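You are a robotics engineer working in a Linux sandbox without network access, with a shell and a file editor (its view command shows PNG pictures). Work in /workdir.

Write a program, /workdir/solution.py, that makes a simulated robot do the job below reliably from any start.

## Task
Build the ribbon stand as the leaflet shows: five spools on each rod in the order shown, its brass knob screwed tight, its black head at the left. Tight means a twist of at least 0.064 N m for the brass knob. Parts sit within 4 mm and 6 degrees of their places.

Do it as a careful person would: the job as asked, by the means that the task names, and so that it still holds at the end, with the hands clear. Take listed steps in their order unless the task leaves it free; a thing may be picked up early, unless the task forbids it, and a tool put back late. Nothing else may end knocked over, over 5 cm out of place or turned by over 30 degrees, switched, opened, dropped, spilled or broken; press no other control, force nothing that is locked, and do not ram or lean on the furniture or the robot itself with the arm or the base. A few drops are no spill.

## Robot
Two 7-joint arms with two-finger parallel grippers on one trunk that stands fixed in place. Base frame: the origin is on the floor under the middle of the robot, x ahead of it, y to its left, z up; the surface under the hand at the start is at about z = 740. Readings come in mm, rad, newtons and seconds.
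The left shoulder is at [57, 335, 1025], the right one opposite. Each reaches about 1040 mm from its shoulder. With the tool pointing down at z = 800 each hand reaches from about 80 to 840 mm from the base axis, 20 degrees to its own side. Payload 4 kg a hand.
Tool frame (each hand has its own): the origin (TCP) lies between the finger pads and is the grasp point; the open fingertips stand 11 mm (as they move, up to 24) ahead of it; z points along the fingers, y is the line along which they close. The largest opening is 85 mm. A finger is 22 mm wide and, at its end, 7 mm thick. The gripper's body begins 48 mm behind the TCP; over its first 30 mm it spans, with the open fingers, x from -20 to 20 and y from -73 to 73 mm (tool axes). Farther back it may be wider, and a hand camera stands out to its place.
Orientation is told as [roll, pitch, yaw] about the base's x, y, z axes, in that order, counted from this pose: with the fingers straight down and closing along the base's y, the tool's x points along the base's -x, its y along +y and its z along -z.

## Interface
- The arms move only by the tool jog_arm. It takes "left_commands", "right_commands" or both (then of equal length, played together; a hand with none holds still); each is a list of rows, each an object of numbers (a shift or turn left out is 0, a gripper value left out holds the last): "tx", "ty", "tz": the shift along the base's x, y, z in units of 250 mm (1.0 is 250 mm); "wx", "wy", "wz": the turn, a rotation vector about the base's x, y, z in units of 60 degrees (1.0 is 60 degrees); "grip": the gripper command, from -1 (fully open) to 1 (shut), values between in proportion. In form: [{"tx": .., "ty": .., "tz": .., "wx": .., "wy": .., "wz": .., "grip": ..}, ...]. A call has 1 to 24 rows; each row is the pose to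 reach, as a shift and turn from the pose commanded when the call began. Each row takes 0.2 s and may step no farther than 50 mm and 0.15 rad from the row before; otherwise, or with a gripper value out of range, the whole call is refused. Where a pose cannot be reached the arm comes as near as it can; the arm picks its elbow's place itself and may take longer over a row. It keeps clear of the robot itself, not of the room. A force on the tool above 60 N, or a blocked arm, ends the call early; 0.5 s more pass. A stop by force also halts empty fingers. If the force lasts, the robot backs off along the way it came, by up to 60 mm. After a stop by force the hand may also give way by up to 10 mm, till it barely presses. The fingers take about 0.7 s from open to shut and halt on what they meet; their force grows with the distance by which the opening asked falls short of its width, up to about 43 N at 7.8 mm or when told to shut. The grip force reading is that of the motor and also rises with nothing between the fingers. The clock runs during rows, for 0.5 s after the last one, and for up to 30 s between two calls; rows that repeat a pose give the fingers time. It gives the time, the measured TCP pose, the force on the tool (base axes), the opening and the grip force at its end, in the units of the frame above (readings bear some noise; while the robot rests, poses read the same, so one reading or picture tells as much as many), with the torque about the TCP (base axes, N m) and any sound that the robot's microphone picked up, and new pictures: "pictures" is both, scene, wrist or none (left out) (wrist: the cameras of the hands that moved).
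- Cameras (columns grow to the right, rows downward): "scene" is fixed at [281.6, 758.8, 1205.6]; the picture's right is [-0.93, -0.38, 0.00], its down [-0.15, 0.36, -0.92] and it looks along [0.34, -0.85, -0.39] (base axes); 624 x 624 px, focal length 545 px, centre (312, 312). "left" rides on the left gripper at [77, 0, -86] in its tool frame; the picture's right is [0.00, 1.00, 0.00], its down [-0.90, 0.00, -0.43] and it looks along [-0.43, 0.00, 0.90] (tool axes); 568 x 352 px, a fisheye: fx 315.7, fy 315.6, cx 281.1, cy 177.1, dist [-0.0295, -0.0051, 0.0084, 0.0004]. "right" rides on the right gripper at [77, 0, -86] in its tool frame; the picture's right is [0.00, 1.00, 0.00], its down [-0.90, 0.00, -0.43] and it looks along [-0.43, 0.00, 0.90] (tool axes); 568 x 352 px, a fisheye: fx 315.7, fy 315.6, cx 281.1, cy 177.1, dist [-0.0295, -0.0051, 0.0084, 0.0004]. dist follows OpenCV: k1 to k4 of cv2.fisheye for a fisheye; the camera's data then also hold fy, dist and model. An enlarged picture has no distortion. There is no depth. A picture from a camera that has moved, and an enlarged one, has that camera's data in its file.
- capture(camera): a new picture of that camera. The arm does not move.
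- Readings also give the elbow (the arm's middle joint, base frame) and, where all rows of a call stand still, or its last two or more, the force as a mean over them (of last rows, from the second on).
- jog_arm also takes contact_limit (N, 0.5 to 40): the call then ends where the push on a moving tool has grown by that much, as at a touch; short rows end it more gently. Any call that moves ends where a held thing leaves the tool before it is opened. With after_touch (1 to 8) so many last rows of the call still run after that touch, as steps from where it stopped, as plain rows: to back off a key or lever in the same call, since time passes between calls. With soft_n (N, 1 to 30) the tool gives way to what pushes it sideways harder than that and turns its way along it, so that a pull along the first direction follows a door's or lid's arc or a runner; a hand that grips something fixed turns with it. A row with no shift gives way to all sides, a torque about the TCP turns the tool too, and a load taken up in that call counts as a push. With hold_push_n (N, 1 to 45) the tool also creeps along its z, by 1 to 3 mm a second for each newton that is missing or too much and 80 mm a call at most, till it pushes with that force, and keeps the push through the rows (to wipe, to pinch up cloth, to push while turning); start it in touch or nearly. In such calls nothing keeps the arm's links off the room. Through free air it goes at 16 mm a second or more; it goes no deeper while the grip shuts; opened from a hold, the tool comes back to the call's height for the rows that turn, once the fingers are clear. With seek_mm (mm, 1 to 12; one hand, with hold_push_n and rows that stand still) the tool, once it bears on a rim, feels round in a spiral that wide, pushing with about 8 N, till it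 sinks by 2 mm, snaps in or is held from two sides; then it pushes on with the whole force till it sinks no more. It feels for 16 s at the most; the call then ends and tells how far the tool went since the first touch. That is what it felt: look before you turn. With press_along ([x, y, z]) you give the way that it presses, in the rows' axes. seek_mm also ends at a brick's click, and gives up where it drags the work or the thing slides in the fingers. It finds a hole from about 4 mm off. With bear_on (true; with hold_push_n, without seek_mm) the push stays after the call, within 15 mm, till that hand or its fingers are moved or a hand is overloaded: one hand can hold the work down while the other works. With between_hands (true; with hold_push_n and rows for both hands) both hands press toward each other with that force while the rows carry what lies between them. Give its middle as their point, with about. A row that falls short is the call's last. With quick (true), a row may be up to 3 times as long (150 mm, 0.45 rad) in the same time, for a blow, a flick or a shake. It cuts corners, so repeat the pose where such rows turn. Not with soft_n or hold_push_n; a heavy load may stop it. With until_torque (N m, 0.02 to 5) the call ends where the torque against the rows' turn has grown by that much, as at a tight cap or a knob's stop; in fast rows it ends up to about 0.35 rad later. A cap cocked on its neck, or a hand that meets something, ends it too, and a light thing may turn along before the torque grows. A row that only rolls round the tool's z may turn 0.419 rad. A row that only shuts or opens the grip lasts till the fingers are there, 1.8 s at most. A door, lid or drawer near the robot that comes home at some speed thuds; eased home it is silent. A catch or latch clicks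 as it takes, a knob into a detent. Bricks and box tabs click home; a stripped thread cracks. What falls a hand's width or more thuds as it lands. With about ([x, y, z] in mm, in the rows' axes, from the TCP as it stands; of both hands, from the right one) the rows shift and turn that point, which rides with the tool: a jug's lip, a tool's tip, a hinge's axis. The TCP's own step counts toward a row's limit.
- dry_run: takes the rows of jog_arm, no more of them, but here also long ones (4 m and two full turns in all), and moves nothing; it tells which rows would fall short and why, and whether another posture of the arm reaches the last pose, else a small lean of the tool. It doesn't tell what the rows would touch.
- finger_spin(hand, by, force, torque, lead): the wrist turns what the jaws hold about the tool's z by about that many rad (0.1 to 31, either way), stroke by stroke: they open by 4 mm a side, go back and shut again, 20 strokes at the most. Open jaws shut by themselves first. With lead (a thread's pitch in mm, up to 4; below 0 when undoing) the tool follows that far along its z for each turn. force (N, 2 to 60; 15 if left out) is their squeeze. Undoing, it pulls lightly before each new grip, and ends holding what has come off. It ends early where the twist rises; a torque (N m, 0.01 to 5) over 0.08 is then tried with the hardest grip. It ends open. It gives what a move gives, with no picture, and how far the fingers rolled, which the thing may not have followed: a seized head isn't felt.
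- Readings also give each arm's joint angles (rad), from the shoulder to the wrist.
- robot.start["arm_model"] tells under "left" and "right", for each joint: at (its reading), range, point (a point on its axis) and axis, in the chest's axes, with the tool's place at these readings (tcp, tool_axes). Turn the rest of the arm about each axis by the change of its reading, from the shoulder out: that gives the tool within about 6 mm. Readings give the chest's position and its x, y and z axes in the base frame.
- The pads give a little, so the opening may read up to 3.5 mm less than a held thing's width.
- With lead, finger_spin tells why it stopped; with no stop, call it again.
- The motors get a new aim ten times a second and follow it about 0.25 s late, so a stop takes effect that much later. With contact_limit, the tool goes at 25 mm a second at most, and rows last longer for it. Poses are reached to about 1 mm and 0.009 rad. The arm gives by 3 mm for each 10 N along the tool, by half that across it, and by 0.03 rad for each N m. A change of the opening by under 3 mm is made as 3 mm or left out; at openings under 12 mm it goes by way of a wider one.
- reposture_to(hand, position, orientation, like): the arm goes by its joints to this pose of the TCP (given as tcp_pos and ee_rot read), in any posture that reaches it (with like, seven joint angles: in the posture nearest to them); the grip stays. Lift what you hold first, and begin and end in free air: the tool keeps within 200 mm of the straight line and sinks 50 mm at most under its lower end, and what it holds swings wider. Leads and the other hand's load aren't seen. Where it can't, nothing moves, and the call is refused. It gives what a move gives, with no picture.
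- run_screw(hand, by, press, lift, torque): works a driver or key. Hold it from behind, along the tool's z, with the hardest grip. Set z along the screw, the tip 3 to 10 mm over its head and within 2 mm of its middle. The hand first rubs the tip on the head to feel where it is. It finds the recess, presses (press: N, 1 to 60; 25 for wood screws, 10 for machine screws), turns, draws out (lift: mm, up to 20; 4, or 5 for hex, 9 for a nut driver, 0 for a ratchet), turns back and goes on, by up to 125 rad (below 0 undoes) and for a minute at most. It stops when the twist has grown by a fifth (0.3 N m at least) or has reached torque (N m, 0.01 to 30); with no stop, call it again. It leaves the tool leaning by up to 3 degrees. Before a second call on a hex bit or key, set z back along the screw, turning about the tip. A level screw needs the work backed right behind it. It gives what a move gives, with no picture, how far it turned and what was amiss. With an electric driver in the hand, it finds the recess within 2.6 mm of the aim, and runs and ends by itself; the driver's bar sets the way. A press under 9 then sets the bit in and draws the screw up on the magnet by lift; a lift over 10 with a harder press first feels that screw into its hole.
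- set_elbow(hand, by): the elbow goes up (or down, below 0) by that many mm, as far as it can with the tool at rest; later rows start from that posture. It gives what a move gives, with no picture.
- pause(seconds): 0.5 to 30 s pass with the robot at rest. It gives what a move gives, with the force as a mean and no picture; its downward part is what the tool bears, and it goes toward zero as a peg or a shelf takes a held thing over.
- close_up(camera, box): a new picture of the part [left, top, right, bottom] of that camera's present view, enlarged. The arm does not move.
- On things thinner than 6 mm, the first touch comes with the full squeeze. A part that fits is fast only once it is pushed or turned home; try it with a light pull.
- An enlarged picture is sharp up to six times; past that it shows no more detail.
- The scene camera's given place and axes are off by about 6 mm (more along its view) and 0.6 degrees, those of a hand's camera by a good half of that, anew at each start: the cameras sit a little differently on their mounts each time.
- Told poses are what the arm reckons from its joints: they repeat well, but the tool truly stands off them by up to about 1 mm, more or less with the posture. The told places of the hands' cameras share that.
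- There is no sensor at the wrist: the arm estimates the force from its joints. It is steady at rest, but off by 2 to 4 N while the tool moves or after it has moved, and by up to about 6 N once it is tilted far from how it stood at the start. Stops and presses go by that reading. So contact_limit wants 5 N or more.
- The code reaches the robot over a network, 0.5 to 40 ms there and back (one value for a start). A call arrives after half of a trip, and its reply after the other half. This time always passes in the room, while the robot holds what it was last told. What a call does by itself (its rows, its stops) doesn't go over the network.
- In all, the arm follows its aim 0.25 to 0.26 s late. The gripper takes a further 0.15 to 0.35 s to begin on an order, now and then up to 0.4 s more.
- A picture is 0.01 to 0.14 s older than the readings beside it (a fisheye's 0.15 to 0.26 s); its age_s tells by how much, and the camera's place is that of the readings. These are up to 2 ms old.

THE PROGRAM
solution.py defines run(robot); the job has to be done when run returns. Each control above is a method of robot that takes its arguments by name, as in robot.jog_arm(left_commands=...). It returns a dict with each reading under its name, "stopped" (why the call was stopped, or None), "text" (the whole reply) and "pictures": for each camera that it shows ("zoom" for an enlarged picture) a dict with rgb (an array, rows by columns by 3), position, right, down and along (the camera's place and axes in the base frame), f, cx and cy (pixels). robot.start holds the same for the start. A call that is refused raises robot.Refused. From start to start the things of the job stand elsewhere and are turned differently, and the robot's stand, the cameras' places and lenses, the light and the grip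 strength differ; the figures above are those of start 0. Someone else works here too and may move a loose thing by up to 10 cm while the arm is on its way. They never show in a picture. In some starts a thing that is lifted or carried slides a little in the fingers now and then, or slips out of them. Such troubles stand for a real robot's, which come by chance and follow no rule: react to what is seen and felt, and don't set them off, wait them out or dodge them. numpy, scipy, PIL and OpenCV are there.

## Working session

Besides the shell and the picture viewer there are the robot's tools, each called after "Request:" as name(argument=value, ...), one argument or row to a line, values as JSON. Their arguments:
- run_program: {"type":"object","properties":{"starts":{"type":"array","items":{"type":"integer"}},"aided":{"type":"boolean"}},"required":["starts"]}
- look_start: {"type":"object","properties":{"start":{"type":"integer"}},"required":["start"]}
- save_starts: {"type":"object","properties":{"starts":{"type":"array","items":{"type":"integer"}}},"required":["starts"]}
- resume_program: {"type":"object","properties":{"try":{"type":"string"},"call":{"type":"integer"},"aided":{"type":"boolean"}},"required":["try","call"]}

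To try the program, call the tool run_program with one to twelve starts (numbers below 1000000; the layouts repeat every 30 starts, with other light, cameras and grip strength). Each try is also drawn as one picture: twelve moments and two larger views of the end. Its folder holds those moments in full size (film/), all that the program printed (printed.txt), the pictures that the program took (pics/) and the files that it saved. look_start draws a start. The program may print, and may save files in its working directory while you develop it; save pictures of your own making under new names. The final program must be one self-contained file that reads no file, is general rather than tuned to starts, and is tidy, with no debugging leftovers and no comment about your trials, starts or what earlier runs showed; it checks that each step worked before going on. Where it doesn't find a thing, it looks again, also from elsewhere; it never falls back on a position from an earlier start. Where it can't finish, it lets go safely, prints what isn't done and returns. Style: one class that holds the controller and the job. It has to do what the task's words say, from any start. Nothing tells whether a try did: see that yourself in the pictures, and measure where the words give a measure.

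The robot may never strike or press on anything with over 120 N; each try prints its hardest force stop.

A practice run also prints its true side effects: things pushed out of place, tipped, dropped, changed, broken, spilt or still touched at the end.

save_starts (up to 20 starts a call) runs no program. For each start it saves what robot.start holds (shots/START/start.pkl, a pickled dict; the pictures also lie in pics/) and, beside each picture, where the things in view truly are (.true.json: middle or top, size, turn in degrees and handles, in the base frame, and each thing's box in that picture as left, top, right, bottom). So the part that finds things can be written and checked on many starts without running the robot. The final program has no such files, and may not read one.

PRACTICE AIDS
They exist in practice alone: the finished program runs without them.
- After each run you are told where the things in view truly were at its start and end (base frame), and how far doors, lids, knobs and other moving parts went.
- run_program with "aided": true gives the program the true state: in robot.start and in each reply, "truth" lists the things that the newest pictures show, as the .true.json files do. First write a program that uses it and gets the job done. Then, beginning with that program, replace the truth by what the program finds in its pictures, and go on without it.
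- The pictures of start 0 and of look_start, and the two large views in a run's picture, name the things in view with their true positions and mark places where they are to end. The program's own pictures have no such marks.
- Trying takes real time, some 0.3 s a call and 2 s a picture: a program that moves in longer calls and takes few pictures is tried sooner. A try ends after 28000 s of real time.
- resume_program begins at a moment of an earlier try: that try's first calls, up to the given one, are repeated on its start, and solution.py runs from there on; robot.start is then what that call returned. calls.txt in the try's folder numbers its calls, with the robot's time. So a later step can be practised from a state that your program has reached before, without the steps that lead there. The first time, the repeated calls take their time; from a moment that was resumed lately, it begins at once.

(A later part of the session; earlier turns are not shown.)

```bash
cd /workdir; cat src/00_head*; cat src/10_eyes*
```

```text
"""Builds the ribbon stand of the leaflet: two panels, two rods with five spools each, two knobs.

Lengths are in mm and poses are 4 x 4 matrices in the robot's base frame. A round part has its
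origin in the middle of its underside and z along its axis. The base has its origin in the middle
of its top, x to the right and y to the rear; a panel has the same axes, with its origin between
the shoulders that rest on the base.
"""
from functools import lru_cache
from itertools import product
from types import SimpleNamespace

import cv2
import numpy as np
from scipy.ndimage import map_coordinates
from scipy.optimize import least_squares
from scipy.spatial.transform import Rotation

TABLE = 740.0
BENCH = ((330, 930), (-680, 620))
UP = np.array([0.0, 0.0, 1.0])
SIDE = {"left": 1, "right": -1}
UPPER_ARM, FOREARM, HAND = 421.0, 314.0, 310.0

# The leaflet: for each rod its name, the height and depth of its notches, and its spools from the head on.
ROWS = [("front rod", (-40, 51), ("red", "orange", "yellow", "green", "teal")),
        ("rear rod", (40, 106), ("black", "blue", "purple", "pink", "white"))]

# Colours of the ribbons, as multiples of the mat's red, green and blue.
RIBBONS = {
    "red": (1.22, 0.42, 0.45), "orange": (1.34, 0.86, 0.54), "yellow": (1.32, 1.18, 0.56),
    "green": (0.54, 0.94, 0.53), "teal": (0.39, 0.88, 0.95), "black": (0.41, 0.39, 0.41),
    "blue": (0.46, 0.57, 1.12), "purple": (0.82, 0.46, 1.02), "pink": (1.32, 0.97, 1.15),
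    "white": (1.33, 1.28, 1.35),
}


# ---- Poses

def pose(p=(0, 0, 0), turn=(0, 0, 0)):
    T = np.eye(4)
    T[:3, :3], T[:3, 3] = Rotation.from_rotvec(turn).as_matrix(), p
    return T


def yawed(x, y, z, yaw):
    return pose((x, y, z), (0, 0, yaw))


def aimed(p, tilt, bearing=0.0):
    """The tool at p, pointing down and tilted by so many degrees toward the bearing, where its camera is."""
    return yawed(*p, bearing) @ pose(turn=(0, -np.radians(tilt), 0)) @ pose(turn=(np.pi, 0, 0))


def raised(T, height):
    return pose(height * UP) @ T


def drawn_back(T, distance):
    return T @ pose(-distance * UP)


def shifted(T, frame, step):
    """T after a shift and turn, given as six numbers in the axes of a frame."""
    return frame @ pose(step[:3], step[3:]) @ inverse(frame) @ T


def apply(T, points):
    return np.asarray(points, float) @ np.swapaxes(T[..., :3, :3], -1, -2) + (
        T[:3, 3] if T.ndim == 2 else T[..., None, :3, 3])


def inverse(T):
    return np.linalg.inv(T)


def turn_between(A, B):
    return Rotation.from_matrix(B[:3, :3] @ A[:3, :3].T).as_rotvec()


def length(v):
    return np.linalg.norm(v, axis=-1)


def apart(A, B):
    return length(A[..., :3, 3] - B[..., :3, 3])


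def unit(v):
    return v / np.maximum(length(v), 1e-9)[..., None]


def heading(v):
    return np.arctan2(v[..., 1], v[..., 0])


def wrap(angle):
    return (angle + np.pi) % (2 * np.pi) - np.pi


def straight(A, B, pitch=40.0):
    """Poses on the straight way from A to B, without A."""
    turn = turn_between(A, B)
    count = int(max(apart(A, B) / pitch, length(turn) / 0.13)) + 1
    return [pose(A[:3, 3] + s * (B - A)[:3, 3], s * turn) @ pose(-A[:3, 3]) @ A
            for s in np.arange(1, count + 1) / count]


# ---- Shapes
# A solid is (pose, half sizes, round). An edge sample is (point, tangent, two directions that have to face
# the camera for it to show, by how much); a flank sample is (point on a cylinder's axis, axis, a radius).

def circle(radius, count=24):
    a = np.arange(count) * 2 * np.pi / count
    return radius * np.c_[np.cos(a), np.sin(a), 0 * a]


def rings(radii, z):
    return np.concatenate([circle(r, 16) + z * UP for r in radii])


def grid(xs, ys, zs=0.0):
    return np.stack(np.meshgrid(xs, ys, zs, indexing="ij"), -1).reshape(-1, 3).astype(float)


def box(xs, ys, zs):
    span = np.array([xs, ys, zs], float)
    return pose(span.mean(1)), np.ptp(span, axis=1) / 2, False


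def drum(radius, low, high):
    return box((-radius, radius), (-radius, radius), (low, high))[:2] + (True,)


def placed(T, solids):
    return [(T @ P, half, is_round) for P, half, is_round in solids]


def gap(solids, points, beyond=30.0):
    """Distance from each point to the nearest solid, below zero inside it, and no more than beyond."""
    flat = points.reshape(-1, 3)
    least = np.full(len(flat), beyond)
    x, y, z = np.ascontiguousarray(flat.T)
    for T, half, is_round in solids:
        mid, span = T[:3, 3], np.abs(T[:3, :3]) @ half + beyond
        near = np.flatnonzero(z < mid[2] + span[2])
        near = near[(np.abs(x[near] - mid[0]) < span[0]) & (np.abs(y[near] - mid[1]) < span[1])]
        if len(near):
            q = np.abs((flat[near] - mid) @ T[:3, :3])
            q = np.c_[length(q[:, :2]), q[:, 2]] - half[1:] if is_round else q - half
            least[near] = np.minimum(least[near], length(np.maximum(q, 0)) + np.minimum(q.max(1), 0))
    return least.reshape(points.shape[:-1])


def skin(solids, pitch=11.0):
    """Points all over the surface of these solids."""
    points = []
    for T, half, is_round in solids:
        lattice = grid(*[np.linspace(-1, 1, int(2 * h / pitch) + 2) for h in half])
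        lattice = lattice[np.abs(lattice).max(1) == 1]
        if is_round:
            lattice[:, :2] = unit(lattice[:, :2]) * np.abs(lattice[:, :2]).max(1, keepdims=True)
        points.append(apply(T, lattice * half))
    return np.concatenate(points)


def edge(points, tangents, first, second, margin=0.0):
    return np.stack(np.broadcast_arrays(points, tangents, first, second, margin * UP), 1)


def ring(radius, z, face, side=0, count=32):
    """A circle seen from above (face 1) or below (-1): its near side (1), its far side (-1) or all of it."""
    out = circle(1, count)
    return edge(radius * out + z * UP, np.cross(UP, out), face * UP, side * out if side else face * UP, 0.2 * (not side))


def rim(radius, z, face, count=32):
    """The end of a cylinder, where it forms the outline."""
    return np.concatenate([ring(radius, z, face, -1, count), ring(radius, z, -face, 1, count)])


def line(a, b, first, second=None, pitch=4.0, inset=1.5):
    """A straight marking on a face, or the corner between two faces, given by their normals."""
    a, b = np.array(a, float), np.array(b, float)
    along = np.linspace(inset, length(b - a) - inset, max(2, int(length(b - a) / pitch)))
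    looks = [(first, first, 0.2)] if second is None else [(first, -second), (-first, second), (first, second, 0.35)]
    return np.concatenate([edge(a + along[:, None] * unit(b - a), unit(b - a), *look) for look in looks])


def rectangle(x, y, half_x, half_y, z=0.0, face=1, wall=False, inset=1.5):
    corners = np.array([(1, -1, 0), (1, 1, 0), (-1, 1, 0), (-1, -1, 0)]) * (half_x, half_y, 0) + (x, y, z)
    return np.concatenate([line(a, b, face * UP, np.cross(unit(b - a), UP) if wall else None, inset=inset)
                           for a, b in zip(corners, np.roll(corners, -1, 0))])


def shape(solids, edges=(), flanks=()):
    return SimpleNamespace(
        solids=solids, edges=np.concatenate([np.zeros((0, 5, 3)), *edges]),
        flanks=np.reshape([[z * UP, UP, (radius, 0, 0)] for radius, low, high, pitch in flanks
                           for z in np.arange(low, high, pitch)], (-1, 3, 3)))


def part(kind, name, T, *parts):
    """A thing of the job: its pose (None while it is missing), where it may be then, and what is mounted on it."""
    return SimpleNamespace(kind=kind, name=name, T=T, guesses=[], parts=list(parts))


def capped(thing):
    return any(mounted.kind == "knob" for mounted in thing.parts)


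def shape_of(thing):
    """A thing's shape, with all that is mounted on it. Under a knob the spools have play, so their edges don't count."""
    own = SHAPES["white spool" if thing.name == "white" else thing.kind]
    whole = SimpleNamespace(**vars(own))
    for mounted in thing.parts:
        inner = shape_of(mounted)
        whole.solids = whole.solids + placed(mounted.T, inner.solids)
        for name in ("flanks",) if mounted.kind == "spool" and capped(thing) else ("edges", "flanks"):
            samples = getattr(inner, name) @ mounted.T[:3, :3].T
            samples[:, 0] += mounted.T[:3, 3]
            setattr(whole, name, np.concatenate([getattr(whole, name), samples]))
    return whole


def panel_shape():
    right = np.array([1.0, 0, 0])
    corners = np.array([(0, y, z) for y, z in (
        (-64, 0), (-64, 69), (-50.5, 69), (-47.5, 65), (-47.5, 44), (-32.5, 44), (-32.5, 65), (-29.5, 69),
        (-13.5, 69), (18, 123), (29.5, 123), (32.5, 119), (32.5, 99), (47.5, 99), (47.5, 119), (50.5, 123),
        (64, 123), (64, 0))])
    normals = np.cross(right, unit(np.diff(corners, axis=0)))
    faces = [line(a + 4.5 * s * right, b + 4.5 * s * right, s * right, n)
             for a, b, n in zip(corners, corners[1:], normals) for s in (-1, 1)]
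    across = [line(c - 4.5 * right, c + 4.5 * right, m, n, pitch=1.5)
              for c, m, n in zip(corners[1:], normals, normals[1:])]
    blocks = [box((-4.5, 4.5), ys, zs) for ys, zs in (
        ((-64, 64), (0, 44)), ((-64, -48.5), (0, 69)), ((-31.5, 64), (0, 69)), ((18, 64), (0, 99)),
        ((18, 31.5), (0, 123)), ((48.5, 64), (0, 123)), ((-48, 48), (-16, 0)))]
    slope = pose((0, 14.3, 89), (-0.528, 0, 0)), np.array([4.5, 14, 31]), False
    return shape(blocks + [slope], faces + across)


def finger_edges(s):
    seen = unit(np.array([1, -0.3 * s, -1]))
    return [line((x, s * y, -25), (x, s * y, 5), seen, pitch=2) for x, y in ((-11, 42.6), (11, 44), (11, 49.1))] + [
        line((-6, s * 42.6, 10.5), (6, s * 42.6, 10.5), seen, pitch=1),
        line((10.3, s * 43.1, 7.9), (10.3, s * 48.6, 7.9), seen, pitch=0.5, inset=0.5)]


def hand_solids(opening):
    """Body, camera, wrist and then the fingers with their linkage, in the tool's frame."""
    tip, w = 24 - 13 * (opening / 85) ** 2.6, opening / 2
    solids = [box((-22, 22), (-42, 42), (-130, -55)), box((-56, -20), (-25, 25), (-112, -68)),
              box((20, 105), (-20, 20), (-125, -88)), box((20, 95), (-48, 48), (-175, -135)),
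              drum(47, -360, -130)]
    for s in (-1, 1):
        solids += [box((-11, 11), (s * w, s * (w + 7)), (tip - 38, tip)),
                   box((-9, 9), (s * (w + 5), s * (w + 13)), (tip - 40, tip - 14)),
                   box((-14, 14), (s * (w + 2), s * (w + 24)), (tip - 62, tip - 40)),
                   box((-20, 20), (s * 10, s * (56 + opening / 5)), (-100, tip - 60))]
    return solids


@lru_cache(maxsize=None)
def hand_skin(opening):
    solids = hand_solids(opening)
    points = skin(solids)
    return points[gap(solids, points) > -1]


SLOTS = [(x, y, half) for x in (-67, 67) for y, half in ((25, 23.5), (-38, 10.5))]
SPOOL_ENDS = [ring(r, 11 + 11 * f, f, side, count) for f in (1, -1) for r, side, count in ((26.8, -1, 32), (6, 0, 16))]
SHAPES = {
    "spool": shape([drum(26, 0, 22)], SPOOL_ENDS + [
        ring(r, 11 + z * f, f, side, count) for f in (1, -1)
        for r, z, side, count in ((21.6, 11, 0, 32), (10.9, 11, 0, 20), (26.9, 9.7, 1, 32), (25.8, -9.4, 1, 32))],
        [(26, 5, 19, 6)]),
    "white spool": shape([drum(26, 0, 22)], SPOOL_ENDS + [ring(26.8, 11 - 11 * f, f, 1) for f in (1, -1)]),
    "knob": shape([drum(12, 0, 3), drum(7, 3, 16), drum(13.8, 16, 27), drum(12.5, 27, 28)],
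                  [rim(13.3, 27.7, 1), rim(13.7, 16, -1), rim(12, 3, 1), rim(11.8, 0, -1)], [(7, 5, 15, 3), (13.9, 17, 27, 2)]),
    "rod": shape([drum(19, 0, 12), drum(7, 12, 25), drum(12, 25, 28), drum(5, 28, 142), drum(3, 142, 152)],
                 [rim(18.7, 11.5, 1), rim(18.8, 0, -1), rim(2.1, 152, 1, 12)],
                 [(19, 2, 11, 2), (5, 30, 140, 4), (2.9, 143, 150, 1.5)]),
    "base": shape([box((-95, 95), (-75, 75), (-18, 0))],
                  [rectangle(x, y, 5, half) for x, y, half in SLOTS]
                  + [rectangle(0, -62.3, 30, 8), rectangle(0, 0, 95, 75, inset=10),
                     rectangle(0, 0, 95, 75, -18, -1, wall=True, inset=10)]),
    "panel": panel_shape(),
    "groove": shape([box((-19, 19), (-60, 60), (-22, 8))]),
    "fingers": shape([], finger_edges(-1) + finger_edges(1)),
}


# ---- Looks

def ramp(value, low, high):
    return np.clip((value - low) / (high - low), 0, 1)


def trait(name, colours):
    red, blue = colours[..., 0], colours[..., 2]
    warmth = (red - blue) / (red + blue + 0.1)
    if name == "light":
        return np.minimum(colours.min(-1), 1.4)
    if name == "dark":
        return ramp(colours.max(-1), 0.8, 0.6) * ramp(np.abs(warmth), 0.2, 0.1)
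    if name == "brass":
        return np.maximum(ramp(warmth, 0.04, 0.12), ramp(colours.min(-1), 1.15, 1.25))
    return ramp(warmth, -0.05, -0.2) if name == "blue" else ramp(warmth, 0.05, 0.13)


def on_panel(points, xs=(0,)):
    return np.array([(x, y, z + 22) for x in xs for y, z in points], float)


PANEL_WOOD = [(56, 116), (24, 116), (58, 92), (38, 92), (10, 92), (-22, 62), (-56, 62), (0, 62), (30, 62), (58, 62)]
PANEL_AIR = [(-12, 92), (-35, 92), (-58, 92), (0, 116), (-25, 116), (-56, 116), (74, 116), (74, 62), (-74, 62)]

# How each part can lie: its pose over the table, whether its yaw shows, the least score of a find, and the
# marks that it is found by, as (trait, weight, points over the table).
LIES = {
    "base": [(pose(18 * UP), True, 0.9, [
        ("wood", 1, np.r_[grid([-84, -45, 0, 45, 84], [-40, 0, 35, 66], 18), grid([-84, -50, 50, 84], [-66], 18)]),
        ("wood", -0.7, np.r_[grid([-106, 106], [-60, -20, 20, 60], 18), grid([-80, -30, 30, 80], [-86, 86], 18)]),
        ("dark", 0.3, grid([-67, 67], [-38, 10, 25, 40], 18)),
        ("blue", 0.6, grid([-26, -13, 0, 13, 26], [-62], 18))])],
    "panel": [(pose(22 * UP), True, 0.7, [
        ("solid wood", 1, on_panel(PANEL_WOOD)), ("solid wood", -0.5, on_panel(PANEL_WOOD, (-16, 16))),
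        ("solid wood", -0.5, on_panel(PANEL_AIR)), ("dark", 0.8, grid([-13, 13], [-50, -25, 0, 25, 50], 30)),
        ("dark", -0.4, grid([-13, 13], [-72, 72], 30))])],
    "spool": [(pose(), False, 0.4, [("light", 1, rings([8.3], 22)), ("light", -1, rings([0, 2.5], 22)),
                                    ("light", 0.5, rings([24], 22)), ("light", -0.5, rings([31], 22))])],
    "rod": [(pose(), False, 0.35, [("dark", 1, rings([11, 16], 10)), ("dark", -1, rings([24, 29], 10))])],
    "knob": [(pose(), False, 0.45, [("brass", 1, rings([4, 10], 28)), ("brass", -1, rings([22, 27], 28))])],
}


# ---- Grasps

def grasp(tool, width, opening, run_in, cost=0.0):
    """The tool's pose on a part, the width that it grips, its opening before and the length of its approach."""
    return SimpleNamespace(tool=tool, width=width, opening=opening, run_in=run_in, cost=cost)


GRASPS = {
    "spool": [grasp(aimed((-4, 0, 25), 42), 53, 72, 55)],
    "knob": [grasp(aimed((0, 0, 27), 0), 27.5, 45, 45)],
    "panel": [grasp(aimed((0, 15, 91), tilt, np.pi / 2), 9, 30, 60, abs(tilt - 10) / 100)
              for tilt in range(-30, 51, 10)],
    "rod": [grasp(aimed((0, 0, 164), 0), 6, 30, 30), grasp(aimed((-8, 0, 166), 30), 6, 30, 30)],
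    "loaded rod": [grasp(aimed((-4, 0, 90), tilt), 53, 72, 55, abs(tilt - 70) / 100) for tilt in (60, 70, 80, 88)],
    "base": [grasp(aimed((x, 25 - s * tilt / 4, 19 + tilt / 10), tilt, s * np.pi / 2), 23, 30, 40)
             for x in (-85.3, 85.3) for s in (-1, 1) for tilt in (0, 20)],
}

# The poses, in a part's own frame, in which it looks the same.
SPINS = np.array([yawed(0, 0, 0, np.radians(a)) for a in range(0, 360, 10)])
TURNS = {"spool": np.r_[SPINS, pose(22 * UP, (np.pi, 0, 0)) @ SPINS], "knob": SPINS, "rod": SPINS,
         "panel": SPINS[:1], "base": SPINS[:1]}

# Tool poses from which a hand camera has a good view of the origin.
LOOKOUTS = np.r_[SPINS @ aimed((-20, 0, 230), 10), SPINS @ aimed((-130, 0, 230), 40)]
CAMERA = np.array([[77.0, 0, -86]])
PARKED = {hand: aimed((480, 520 * side, TABLE + 270), 10) for hand, side in SIDE.items()}


class RibbonStand:
    """The controller of both arms and their cameras, and the job."""

    class Setback(Exception):
        """A step didn't go as it should."""

    def __init__(self, robot):
        self.robot = robot
        self.reading = robot.start
        chest = pose(robot.start["chest position"])
        chest[:3, :3] = np.transpose(robot.start["chest axes"])
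        self.shoulder = {hand: apply(chest, (60, 335 * side, 0)) for hand, side in SIDE.items()}
        self.mount = {hand: pose() for hand in SIDE}
        self.mat = {}
        names = [("base", "base"), *[(kind, kind) for kind in ("panel", "rod", "knob")] * 2,
                 *[("spool", colour) for colour in RIBBONS]]
        self.things = [part(kind, name, None) for kind, name in names]
        self.base = self.things[0]
        self.hand = "left"
        self.held = None

    def tool(self, hand):
        T = pose(self.reading[hand + "_tcp_pos"])
        T[:3, :3] = Rotation.from_euler("xyz", self.reading[hand + "_ee_rot"]).as_matrix() * (-1, 1, -1)
        return T

    def opening(self, hand):
        return self.reading[hand + "_width"]

    def standing(self):
        """The things whose places are known and which aren't in a hand."""
        return [thing for thing in self.things
                if thing.T is not None and thing.kind != "groove" and not (self.held and thing is self.held.thing)]

    def solids(self, *left_out):
        """All that is known to stand on the table."""
        return [solid for thing in self.things if thing.T is not None and not any(thing is t for t in left_out)
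                for solid in placed(thing.T, shape_of(thing).solids)]

    # ---- Cameras

    def view(self, hand):
        """A hand camera's newest picture, with the fingers in front of it and its colours relative to the mat."""
        picture = self.reading["pictures"][hand]
        told = pose(picture["position"])
        told[:3, :3] = np.transpose([picture["right"], picture["down"], picture["along"]])
        view = SimpleNamespace(hand=hand, told=told, lens=picture, rgb=picture["rgb"].astype(np.float32),
                               tool=self.tool(hand), fingers=placed(self.tool(hand), hand_solids(self.opening(hand))[5:]))
        view.blind = np.zeros(view.rgb.shape[:2], np.uint8)
        load = self.held.thing if self.held and hand == self.hand else None
        for T, half, _ in view.fingers + (placed(load.T, shape_of(load).solids) if load else []):
            corners = apply(T, grid(*[(-h - 1, h + 1) for h in half]))
            cv2.fillConvexPoly(view.blind, cv2.convexHull(self.project(view, corners).astype(np.int32)), 1)
        seen = self.sample(view, grid(np.arange(350, 850, 8), np.arange(-560, 520, 8), TABLE))
        seen = seen[np.isfinite(seen[:, 0])]
        if hand in self.mat:
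            seen = seen[np.abs(unit(seen) - unit(self.mat[hand])).max(1) < 0.03]
        mat = np.median(seen, axis=0) if len(seen) > 20 else self.mat.get(hand, np.full(3, 170.0))
        self.mat.setdefault(hand, mat)
        view.rgb /= mat.astype(np.float32)
        return view

    def camera(self, view):
        return view.told @ self.mount[view.hand]

    def project(self, view, points):
        T, lens = self.camera(view), view.lens
        v = (points - T[:3, 3]) @ T[:3, :3]
        r = np.maximum(length(v[..., :2]), 1e-6)
        angle = np.minimum(np.arctan2(r, v[..., 2]), 1.4)
        spread = angle * np.polyval([*lens["dist"][::-1], 1], angle ** 2)
        return v[..., :2] * (spread / r)[..., None] * (lens["f"], lens["fy"]) + (lens["cx"] - 0.5, lens["cy"] - 0.5)

    @staticmethod
    def in_frame(view, pixels):
        return ((pixels > 2) & (pixels < np.array(view.blind.shape[::-1]) - 3)).all(-1)

    def sample(self, view, points):
        """The colours seen toward these points, NaN where the picture doesn't show them."""
        pixels = self.project(view, points)
        seen = self.in_frame(view, pixels)
        seen[seen] = view.blind[tuple(np.rint(pixels[seen]).astype(int).T[::-1])] == 0
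        colours = np.full(points.shape, np.nan, np.float32)
        colours[seen] = self.colours(view, pixels[seen])
        return colours

    @staticmethod
    def colours(view, pixels):
        at = np.moveaxis(pixels[..., ::-1], -1, 0)
        return np.stack([map_coordinates(view.rgb[..., c], at, order=1, mode="nearest") for c in range(3)], -1)

    # ---- Fitting a part's edges to pictures

    def visible_edges(self, view, form, T, others):
        """Points and tangents, in the part's frame, of the outlines and markings that this view shows."""
        eye = apply(inverse(T), self.camera(view)[:3, 3])
        facing = np.einsum("nij,nj->in", form.edges[:, 2:4], unit(eye - form.edges[:, 0]))
        shows = facing.min(0) > length(form.edges[:, 4])
        centre, axis, radius = form.flanks[:, 0], form.flanks[:, 1], length(form.flanks[:, 2])[:, None]
        aside = unit(np.cross(axis, eye - centre))
        away = np.cross(aside, axis)
        sine = np.minimum(radius / ((eye - centre) * away).sum(1, keepdims=True), 1)
        edges = np.concatenate([form.edges[shows, :2]] + [
            np.stack([centre + radius * (sine * away + s * np.sqrt(1 - sine ** 2) * aside), axis], 1) for s in (-1, 1)])
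        sight = unit(eye - edges[:, 0])
        keep = (np.abs((edges[:, 1] * sight).sum(1)) < 0.985) & self.in_frame(view, self.project(view, apply(T, edges[:, 0])))
        edges, sight = edges[keep], sight[keep]
        steps = np.minimum(np.r_[2:40:2, 40:260:4], length(eye - edges[:, 0])[:, None] - 25)
        rays = edges[:, None, 0] + sight[:, None] * steps[..., None]
        keep = gap(form.solids, rays, 2.0).min(1) > -0.5
        keep &= gap(list(others) + view.fingers * bool(form.solids), apply(T, rays), 2.0).min(1) > 0.5
        return edges[keep]

    def combs(self, models, T, frame, steps, reach):
        """For each edge sample: the contrast on a line across it, how each step moves it there, its pixels per mm."""
        contrast, slope, scale = [], [], []
        for view, model in models:
            points = model[:, 0]
            pixels = self.project(view, apply(T, points))
            along = unit(self.project(view, apply(T, points + 0.1 * model[:, 1])) - pixels)
            normal = along[:, ::-1] * (1, -1)
            comb = pixels[:, None] + np.arange(-reach - 0.75, reach + 0.8, 0.5)[:, None] * normal[:, None]
            colours = sum(self.colours(view, comb + s * along[:, None]) for s in (-0.6, 0.6)) / 2
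            contrast.append(length(colours[:, 3:] - colours[:, :-3]))
            moved = self.project(view, apply(np.array([shifted(T, frame, 0.01 * step) for step in steps]), points))
            slope.append(100 * ((moved - pixels) * normal).sum(2).T)
            scale.append(view.lens["f"] / length(apply(T, points) - view.told[:3, 3]))
        return np.concatenate(contrast), np.concatenate(slope), np.concatenate(scale)

    @staticmethod
    def best_shift(contrast, slope, span):
        """Coarse search, over the three freedoms that show most, for the shift that meets the strongest edges."""
        moves = np.abs(slope).mean(0) * span
        tries = np.zeros((1, slope.shape[1]))
        for k in np.argsort(-moves)[:3]:
            count = int(min(moves[k] * 1.5, 7))
            values = span * np.arange(-count, count + 1) / max(count, 1)
            tries = (tries[:, None] + values[:, None] * np.eye(slope.shape[1])[k]).reshape(-1, slope.shape[1])
        wide = 2 * int(moves.max() / 7) + 1
        contrast = cv2.blur(cv2.dilate(np.minimum(contrast, 0.35), np.ones((1, wide), np.uint8)), (3, 1))
        at = np.rint(2 * tries @ slope.T).astype(int) + contrast.shape[1] // 2
        inside = np.clip(at, 0, contrast.shape[1] - 1)
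        met = contrast[np.arange(len(slope)), inside] * (at == inside)
        return tries[np.argmax(met.mean(1) * (1 - 0.03 * (tries ** 2).sum(1)))]

    def fit(self, views, form, T, slack, others=(), frame=None):
        """Moves a shape till its edges lie on those of the pictures.

        slack tells how far off the pose may be, in mm and rad along and about the axes of the frame, which are
        level if none is given. Returns the pose and the share of its visible edges that were found, which is NaN
        if too few are in view.
        """
        if frame is None:
            frame = pose(apply(T, np.mean(form.edges[:, 0], axis=0)))
        steps = np.diag(slack)[np.flatnonzero(slack)]
        start, x = T, np.zeros(len(steps))
        for stage, (span, reach) in enumerate(((1, 40), (0.25, 12), (0, 3), (0, 2), (0, 2))):
            if stage in (0, 2):
                models = [(view, self.visible_edges(view, form, T, others)) for view in views]
                models = [(view, model) for view, model in models if len(model) > 10]
            if not models:
                return start, np.nan
            contrast, slope, scale = self.combs(models, T, frame, steps, reach)
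            if span:
                x = x + self.best_shift(contrast, slope, span)
            else:
                peak = contrast[:, 1:-1].argmax(1) + 1
                before, top, after = (contrast[np.arange(len(peak)), peak + k] for k in (-1, 0, 1))
                found = (top >= before) & (top >= after) & (top > 0.07)
                miss = peak / 2 - reach + 0.25 * (before - after) / np.minimum(before - 2 * top + after, -1e-6) * found
                allowed, change = np.maximum(1 if len(views) == 1 else 1.4, 0.5 * scale), 0 * x
                for width in (2.0, 1.0, 0.6, 0.6):
                    weight = found * np.minimum(top / 0.2, 1) / (1 + ((miss - slope @ change) / allowed / width) ** 2) ** 2
                    weighted = slope.T * weight / allowed ** 2
                    change = np.linalg.solve(weighted @ slope + np.eye(len(x)), weighted @ miss - x)
                x = x + change
            T = shifted(start, frame, x @ steps)
        return T, np.mean(found & (np.abs(miss - slope @ change) < allowed))

    def locate(self, views, thing, T, reach=7):
        """Fits a thing that rests near this pose. Its height is known, so a fitted one only takes up camera errors."""
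        turns = thing.kind in ("base", "panel") or abs(T[2, 2]) < 0.9
        fitted, share = self.fit(views, shape_of(thing), T, (reach, reach, 1, 0, 0, 0.009 * reach * turns),
                                 self.solids(thing))
        return raised(fitted, T[2, 3] - fitted[2, 3]), share

    @staticmethod
    def best(fits):
        return max(fits, key=lambda fit: np.nan_to_num(fit[1]))
```

```bash
cd /workdir; cat src/12_find*; cat src/15_arms*; cat src/20_plan*
```

```text
    # ---- Finding the parts

    def candidates(self, views, lie, area, count):
        """The poses in this area (x range, y range) that best meet the marks of a part that lies so."""
        rest, has_yaw, least, marks = lie
        cell = 3.0 if has_yaw else 2.0
        half = int(max(length(points[:, :2]).max() for _, _, points in marks) / cell) + 2
        xs, ys = (np.arange(low - half * cell, high + half * cell, cell) for low, high in area)
        layers = {}
        for z in {z for _, _, points in marks for z in points[:, 2]}:
            colours = np.array([self.sample(view, grid(xs, ys, TABLE + z)) for view in views])
            seen = np.isfinite(colours[..., 0])
            for name in {name for name, _, points in marks if z in points[:, 2]}:
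                shown = trait(name, colours)
                fused = (np.where(seen, shown, 1).min(0) if name == "solid wood"
                         else np.nansum(shown, axis=0) / np.maximum(seen.sum(0), 1))
                fused = np.where(seen.any(0), fused, 1.0 if name == "light" else 0.3)
                layers[name, z] = fused.reshape(len(xs), len(ys)).astype(np.float32)
        yaws = np.radians(np.arange(0, 360, 5)) if has_yaw else [0.0]
        scores = np.zeros((len(yaws), len(xs), len(ys)), np.float32)
        for score, yaw in zip(scores, yaws):
            kernels = {key: np.zeros((2 * half + 1, 2 * half + 1), np.float32) for key in layers}
            for name, weight, points in marks:
                cells = np.rint(apply(yawed(0, 0, 0, yaw), points)[:, :2] / cell).astype(int) + half
                for (i, j), z in zip(cells, points[:, 2]):
                    kernels[name, z][i, j] += weight / len(points)
            score += sum(cv2.filter2D(layers[key], -1, kernels[key]) for key in layers)
        best = np.pad(scores.max(0)[half:-half, half:-half], half)
        found = []
        while len(found) < count and best.max() > least:
            i, j = np.unravel_index(best.argmax(), best.shape)
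            found.append(yawed(xs[i], ys[j], TABLE, yaws[scores[:, i, j].argmax()]) @ rest)
            cv2.circle(best, (int(j), int(i)), int(24 / cell), 0, -1)
        return found

    def ribbon(self, views, T):
        """The name of the colour that a spool's upper face shows, or None if it doesn't look like a spool."""
        names, shades = list(RIBBONS), np.array(list(RIBBONS.values()))
        ring, rims = (np.concatenate([self.sample(view, apply(T, rings(radii, 22))) for view in views])
                      for radii in ([14, 18], [8.4, 24]))
        ring, rims = ring[np.isfinite(ring[:, 0])], rims[np.isfinite(rims[:, 0])]
        if min(len(ring), len(rims)) < 10:
            return None
        ring, rims = np.median(ring, axis=0), np.median(rims, axis=0)
        if rims.min() < 0.75 or rims.min() < 0.72 * rims.max():
            return None
        misses = 3 * length(unit(shades) - unit(ring)) + 0.5 * np.abs(shades.mean(1) / 1.3 - ring.mean() / rims.mean())
        return names[misses.argmin()]

    def calibrate(self, views):
        """Finds how the hand cameras sit on their mounts: from spools and slots in several views, and the fingers."""
        sights, marks, far, near = [], [], [], []
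        for view in views:
            for T in self.candidates([view], LIES["spool"][0], BENCH, 12):
                T, share = self.fit([view], SHAPES["spool"], T, (3, 3, 0, 0, 0, 0))
                if share > 0.7 and self.ribbon([view], T):
                    sights.append((view, apply(T, 22 * UP), 22))
        for T in self.candidates(views, LIES["base"][0], BENCH, 1):
            for view in views:
                seen, share = self.fit([view], SHAPES["base"], T, (8, 8, 4, 0, 0, 0.06))
                slots = apply(seen, [(x, y, 0) for x, y, _ in SLOTS])
                if share > 0.6:
                    sights += [(view, slot, 18) for slot in slots[np.isfinite(self.sample(view, slots)[:, 0])]]
        for view, point, height in sights:
            same = [k for k, mark in enumerate(marks) if length(mark - point) < 20]
            if not same:
                marks.append(np.r_[point[:2], TABLE + height])
            far.append((view, same[0] if same else len(marks) - 1, self.project(view, point)))
        marks = np.reshape(marks, (-1, 3))

        def misses(x):
            self.mount = {hand: pose(3 * v[:3], 0.006 * v[3:]) for hand, v in zip(SIDE, np.split(x[:12], 2))}
            points = marks + np.c_[x[12:].reshape(-1, 2), np.zeros(len(marks))]
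            return np.concatenate([x[:12]] + [2 * (self.project(view, points[k]) - pixel) for view, k, pixel in far]
                                  + [2 * (self.project(view, pads) - pixels).ravel() for view, pads, pixels in near])

        x = least_squares(misses, np.zeros(12 + 2 * len(marks)), loss="soft_l1").x
        misses(x)
        pads = grid([0], [-43, 43], [-20, 8])
        for view in views:
            T, share = self.fit([view], SHAPES["fingers"], view.tool, (3, 3, 3, 0, 0, 0), frame=view.tool)
            if share > 0.85:
                near.append((view, apply(view.tool, pads), self.project(view, apply(T, pads))))
        misses(least_squares(misses, x, loss="soft_l1").x)

    @staticmethod
    def lies(thing):
        """How a thing may lie. A rod that stands with parts on it is known by the topmost of them."""
        if thing.kind == "rod" and thing.parts:
            top = thing.parts[-1]
            _, _, least, marks = LIES[top.kind][0]
            return [(pose(), False, 0.7 * least, [(name, weight, apply(top.T, at)) for name, weight, at in marks])]
        return [(rest, has_yaw, least * (0.5 if thing.parts else 1), marks) for rest, has_yaw, least, marks in LIES[thing.kind]]

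    def missing(self):
        return [thing for thing in self.things if thing.T is None]

    def lose(self, thing, *guesses):
        thing.guesses, thing.T = [*guesses, thing.T], None

    def detect(self, views):
        """Gives each missing thing the pose at which these views show it best, if they do."""
        finds, spots = [], {}
        for thing in self.missing() if views else ():
            key = thing.kind, len(thing.parts)
            if key not in spots:
                count = 6 + 10 * (thing.kind in ("spool", "knob"))
                spots[key] = [T for lie in self.lies(thing) for T in self.candidates(views, lie, BENCH, count)]
            for T in thing.guesses + spots[key]:
                if thing.kind != "spool" or self.ribbon(views, T) == thing.name:
                    slack = 6, 6, 0, 0, 0, 0.1 * (thing.kind in ("base", "panel"))
                    T, share = self.fit(views, shape_of(thing), T, slack, self.solids())
                    if share > (0.35 if thing.kind == "spool" else 0.5):
                        finds.append((share, thing, T))
        for _, thing, T in sorted(finds, key=lambda find: -find[0]):
            if thing.T is None and all(apart(other.T, T) > 20 for other in self.standing()):
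                thing.T = T

    # ---- Moving the arms

    def follow(self, ways, opening=None, look=False, **options):
        """Leads each hand through its poses, and tells whether that went without a stop."""
        rows = max(map(len, ways.values())) + 2 * look
        ways = {hand: way + way[-1:] * (rows - len(way)) for hand, way in ways.items()}
        for first in range(0, rows, 24):
            commands = {hand + "_commands": self.rows(self.tool(hand), way[first:first + 24], opening)
                        for hand, way in ways.items()}
            self.obey(self.robot.jog_arm, pictures="wrist" if look and first + 24 >= rows else "none",
                      **commands, **options)
            ends = [(self.tool(hand), way[:first + 24][-1]) for hand, way in ways.items()]
            if self.reading["stopped"] or any(apart(*end) > 12 or length(turn_between(*end)) > 0.05 for end in ends):
                return False
        return True

    @staticmethod
    def rows(start, way, opening):
        rows, last = [], np.zeros(3)
        for T in way:
            turn = turn_between(start, T)
            last = min((turn, turn - 2 * np.pi * unit(turn)), key=lambda v: length(v - last))
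            values = np.r_[(T - start)[:3, 3] / 250, last / np.radians(60)]
            rows.append(dict(zip(("tx", "ty", "tz", "wx", "wy", "wz"), values.tolist())))
            if opening is not None:
                rows[-1]["grip"] = float(np.clip(1 - 2 * opening / 85, -1, 1))
        return rows

    def obey(self, control, **arguments):
        """Calls one of the robot's controls and keeps track of what the hand holds."""
        try:
            self.reading = control(**arguments)
        except self.robot.Refused as refusal:
            raise self.Setback(f"the robot refused a move ({refusal})") from refusal
        if self.held:
            thing = self.held.thing
            thing.T = self.tool(self.hand) @ self.held.T
            if "left the tool" in (self.reading["stopped"] or "") or self.opening(self.hand) < self.held.grip.width - 4:
                thing.T[2, 3] = self.held.origin[2, 3]
                self.lose(thing, self.held.goal)
                self.held = None
                raise self.Setback(f"the {thing.name} slipped out of the fingers")

    def glide(self, goal, pitch=40.0, **options):
        """The working hand goes straight to a pose. Tells whether it got there."""
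        return self.follow({self.hand: straight(self.tool(self.hand), goal, pitch)}, **options)

    def glance(self, goal):
        """The working hand goes straight toward a pose, and returns its view from where it got."""
        if not self.glide(goal, 20, look=True):
            self.glide(self.tool(self.hand), look=True)
        return self.view(self.hand)

    def set_opening(self, opening):
        self.follow({self.hand: [self.tool(self.hand)]}, opening)

    def twist(self, hand):
        """The hand's twist from straight out, counted on past half a turn as its joints are."""
        joints = self.reading[hand + "_joint angles"]
        about = -SIDE[hand] * (joints[4] + joints[6])
        return about + wrap(self.posture(hand, self.tool(hand))[2] - about)

    def within_reach(self, hand, T):
        """This pose, shifted level so that the arm is neither stretched out nor has its elbow over the shoulder."""
        wrist = self.posture(hand, T)[0]
        near = max(300, 100 + np.sqrt(max(FOREARM ** 2 - (408 - wrist[2]) ** 2, 0)))
        far = np.sqrt(max(724 ** 2 - wrist[2] ** 2, 1))
        return pose(wrist * (1, 1, 0) * (np.clip(length(wrist[:2]), near, far) / length(wrist[:2]) - 1)) @ T

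    def way(self, hand, goal, height):
        """Poses that lead straight up or down to a height, across at that height, and on to the goal."""
        start = self.tool(hand)
        (wrist, lean, _), (last_wrist, last_lean, last_twist) = self.posture(hand, start), self.posture(hand, goal)
        first = np.r_[start[:2, 3], height, lean, heading(wrist) + self.twist(hand)]
        last = np.r_[goal[:2, 3], height, last_lean, heading(last_wrist) + last_twist]
        count = int(max(length((last - first)[:2]) / 38, length((last - first)[3:]) / 0.125)) + 2
        corners = [start, *[self.within_reach(hand, pose(v[:3], v[3:6]) @ aimed((0, 0, 0), 0, v[6]))
                            for v in np.linspace(first, last, count)], goal]
        return [T for A, B in zip(corners, corners[1:]) if apart(A, B) > 1 or length(turn_between(A, B)) > 0.01
                for T in straight(A, B, 45)] + [goal]

    def load(self):
        """Points all over the held thing, in the tool's frame."""
        return apply(self.held.T, skin(shape_of(self.held.thing).solids)) if self.held else np.zeros((0, 3))

    def overhang(self):
        return length(self.load()).max(initial=20) - 20

    def clear_way(self, goal, opening):
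        """The lowest way to the goal that leaves room round the hand and its load; else the roomiest.

        An empty hand stays high, and so does any hand while a thing is missing.
        """
        start, solids = self.tool(self.hand), self.solids(self.held and self.held.thing)
        points = np.r_[hand_skin(round(max(opening or 0, self.opening(self.hand)))), self.load()]
        wanted = min(25, self.room([start, goal], points, solids) - 1)
        lowest = (min if self.held else max)(start[2, 3], goal[2, 3])
        if (self.missing() or not self.held) and length((goal - start)[:2, 3]) > 80:
            lowest = max(lowest, TABLE + 200 + self.overhang())
        best = -np.inf, None
        for height in np.arange(lowest, max(lowest, TABLE + 380) + 1, 25):
            way = self.way(self.hand, goal, height)
            dense = [T for A, B in zip([start] + way, way) for T in straight(A, B, 14)]
            room = self.room(dense, points, solids)
            if room >= wanted:
                return way
            best = max(best, (room, way), key=lambda option: option[0])
        return best[1]

    def travel(self, goal, opening=None, look=False):
        """Brings the working hand to a pose in free air, if need be in a new posture, and returns its view."""
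        for attempt in range(3):
            if attempt == 2:
                self.start_afresh(goal)
            elif attempt == 1 or abs(self.reading[self.hand + "_joint angles"][2]) > 1.1:
                self.obey(self.robot.set_elbow, hand=self.hand, by=200)
            if self.follow({self.hand: self.clear_way(goal, opening)}, opening, look):
                return self.view(self.hand) if look else None
            if self.reading["stopped"]:
                for thing in self.standing():
                    if length((thing.T - self.tool(self.hand))[:2, 3]) < 150:
                        self.lose(thing)
                raise self.Setback(f"the {self.hand} hand met something on its way")
        raise self.Setback(f"the {self.hand} arm doesn't get there")

    def start_afresh(self, goal):
        """Lifts the hand high over the table and gives the arm its natural posture for the goal."""
        hand, side = self.hand, SIDE[self.hand]
        height = TABLE + 330
        self.glide(raised(self.tool(hand), height - self.tool(hand)[2, 3]))
        T = self.within_reach(hand, raised(goal, height - goal[2, 3]))
        wrist, _, twist = self.posture(hand, T)
        angles = Rotation.from_matrix(T[:3, :3] * (-1, 1, -1)).as_euler("xyz")
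        self.obey(self.robot.reposture_to, hand=hand, position=T[:3, 3].tolist(), orientation=angles.tolist(),
                  like=[float(-side * heading(wrist)), 0.5, 0, 1.4, 0, 1.2, float(-side * twist)])

    def park(self):
        if apart(self.tool(self.hand), PARKED[self.hand]) > 10:
            self.travel(PARKED[self.hand])

    def use(self, hand):
        if hand != self.hand:
            self.park()
            self.hand = hand

    # ---- Reach and room

    def posture(self, hand, tools):
        """For tool poses: the wrist's place from the shoulder, the tool's lean, and its twist from straight out."""
        along, across = tools[..., :3, 2], tools[..., :3, 0]
        wrist = tools[..., :3, 3] - HAND * along - self.shoulder[hand]
        lean = unit(np.cross(-UP, along)) * np.arccos(np.clip(-along[..., 2], -1, 1))[..., None]
        level = Rotation.from_rotvec(-lean.reshape(-1, 3)).apply(across.reshape(-1, 3)).reshape(across.shape)
        return wrist, lean, wrap(heading(level) - heading(wrist))

    def strain(self, hand, tools):
        """How hard these poses are for the arm with its elbow up: 0 is easy, over 1 is out of reach."""
        wrist, _, twist = self.posture(hand, tools)
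        reach, out = length(wrist), unit(wrist)
        cosine = np.clip((FOREARM ** 2 + reach ** 2 - UPPER_ARM ** 2) / (2 * FOREARM * reach), -1, 1)[..., None]
        forearm = cosine * out + np.sqrt(1 - cosine ** 2) * unit(out * out[..., 2:] - UP)
        bend = np.arccos(np.clip((forearm * tools[..., :3, 2]).sum(-1), -1, 1))
        dip = (unit(forearm * forearm[..., 2:] - UP) * tools[..., :3, 2]).sum(-1)
        elbow_out = ((wrist - FOREARM * forearm)[..., :2] * unit(wrist[..., :2])).sum(-1)
        return np.max([(reach - 560) / 165, (480 - reach) / 170, (240 - elbow_out) / 150, (bend - 1.3) / 0.6,
                       (0.8 - bend) / 0.9, (0.4 - dip) / 0.45, np.abs(twist) / 2.8, (250 - wrist[..., 0]) / 130], axis=0)

    @staticmethod
    def room(tools, points, solids):
        """The least gap that these points, riding with the tool through these poses, leave to solids and table."""
        points = apply(np.asarray(tools), points).reshape(-1, 3)
        return min(gap(solids, points[points[:, 2] < TABLE + 210]).min(initial=30), 6 * (points[:, 2].min() - TABLE))

    def easiest(self, hand, grip, poses, rise, solids):
        """Of these poses of a part the one that is best held with this grasp, as (cost, pose).

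        The hand has to get there, open, along its fingers, and with the part from so far above.
        """
        tools = poses @ grip.tool
        backs = np.stack([drawn_back(tools, d) for d in np.linspace(0, grip.run_in, 4)], 1)
        lifts = np.stack([raised(tools, h) for h in np.linspace(0, rise, int(rise / 25) + 2)], 1)
        strains = self.strain(hand, np.concatenate([backs, lifts], 1)).max(1)
        best = np.inf, None
        for k in np.argsort(strains):
            if strains[k] > 1 or strains[k] ** 2 >= best[0]:
                break
            room = min(self.room(backs[k], hand_skin(grip.opening), solids),
                       self.room(lifts[k], hand_skin(grip.width), solids))
            cost = strains[k] ** 2 + max(0, 1 - room / 20)
            if room > 4 and cost < best[0]:
                best = cost, poses[k]
        return best

    @staticmethod
    def grips(thing):
        """The grasps that suit a thing as it is now. The base is taken through a free slot or by a panel."""
        if thing.kind == "base":
            panels = [mounted.T for mounted in thing.parts if mounted.kind == "panel"]
            return ([grip for grip in GRASPS["base"] if all(apart(grip.tool, T) > 60 for T in panels)]
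                    + [SimpleNamespace(**{**vars(grip), "tool": T @ grip.tool}) for T in panels for grip in GRASPS["panel"]])
        return GRASPS["loaded rod" if capped(thing) else thing.kind]

    def plan(self, things, goal, rise, grips=None):
        """The best hand and grasp to bring one of these things to a pose from so far above, or None."""
        best = None
        for thing in things:
            solids, turns = self.solids(thing), TURNS[thing.kind]
            for hand, grip in product(SIDE, grips or self.grips(thing)):
                second, end = self.easiest(hand, grip, goal @ turns, rise, solids)
                if end is not None:
                    first, start = self.easiest(hand, grip, thing.T @ turns, min(rise, 45), solids)
                    cost = first + second + grip.cost + 0.2 * (hand != self.hand)
                    if start is not None and (best is None or cost < best.cost):
                        best = SimpleNamespace(cost=cost, thing=thing, hand=hand, grip=grip, start=start, goal=end)
        return best

    def free_places(self, thing):
        """Poses in which a thing could stand clear of all others, the nearest first. The base has to slide there."""
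        sliding, start = thing.kind == "base", thing.T
        solids, outline = self.solids(thing), skin(shape_of(thing).solids)
        if sliding:
            places = [pose((x, y, 0)) @ start @ yawed(0, 0, 0, yaw)
                      for x, y, yaw in grid(np.arange(-150, 91, 30), np.arange(-120, 121, 40), np.arange(-4, 5) * 0.35)]
        else:
            places = [pose(p) for p in grid(np.arange(430, 740, 40), np.arange(-400, 401, 40), TABLE)]
        wanted = min(8, gap(solids, apply(start, outline)).min() - 1) if sliding else 28
        for T in sorted(places, key=lambda T: apart(start, T) + 100 * sliding * length(turn_between(start, T))):
            passed = straight(start, T, 15) if sliding else [T]
            if 430 <= T[0, 3] < 740 and gap(solids, apply(np.array(passed), outline)).min() > wanted:
                yield T
```

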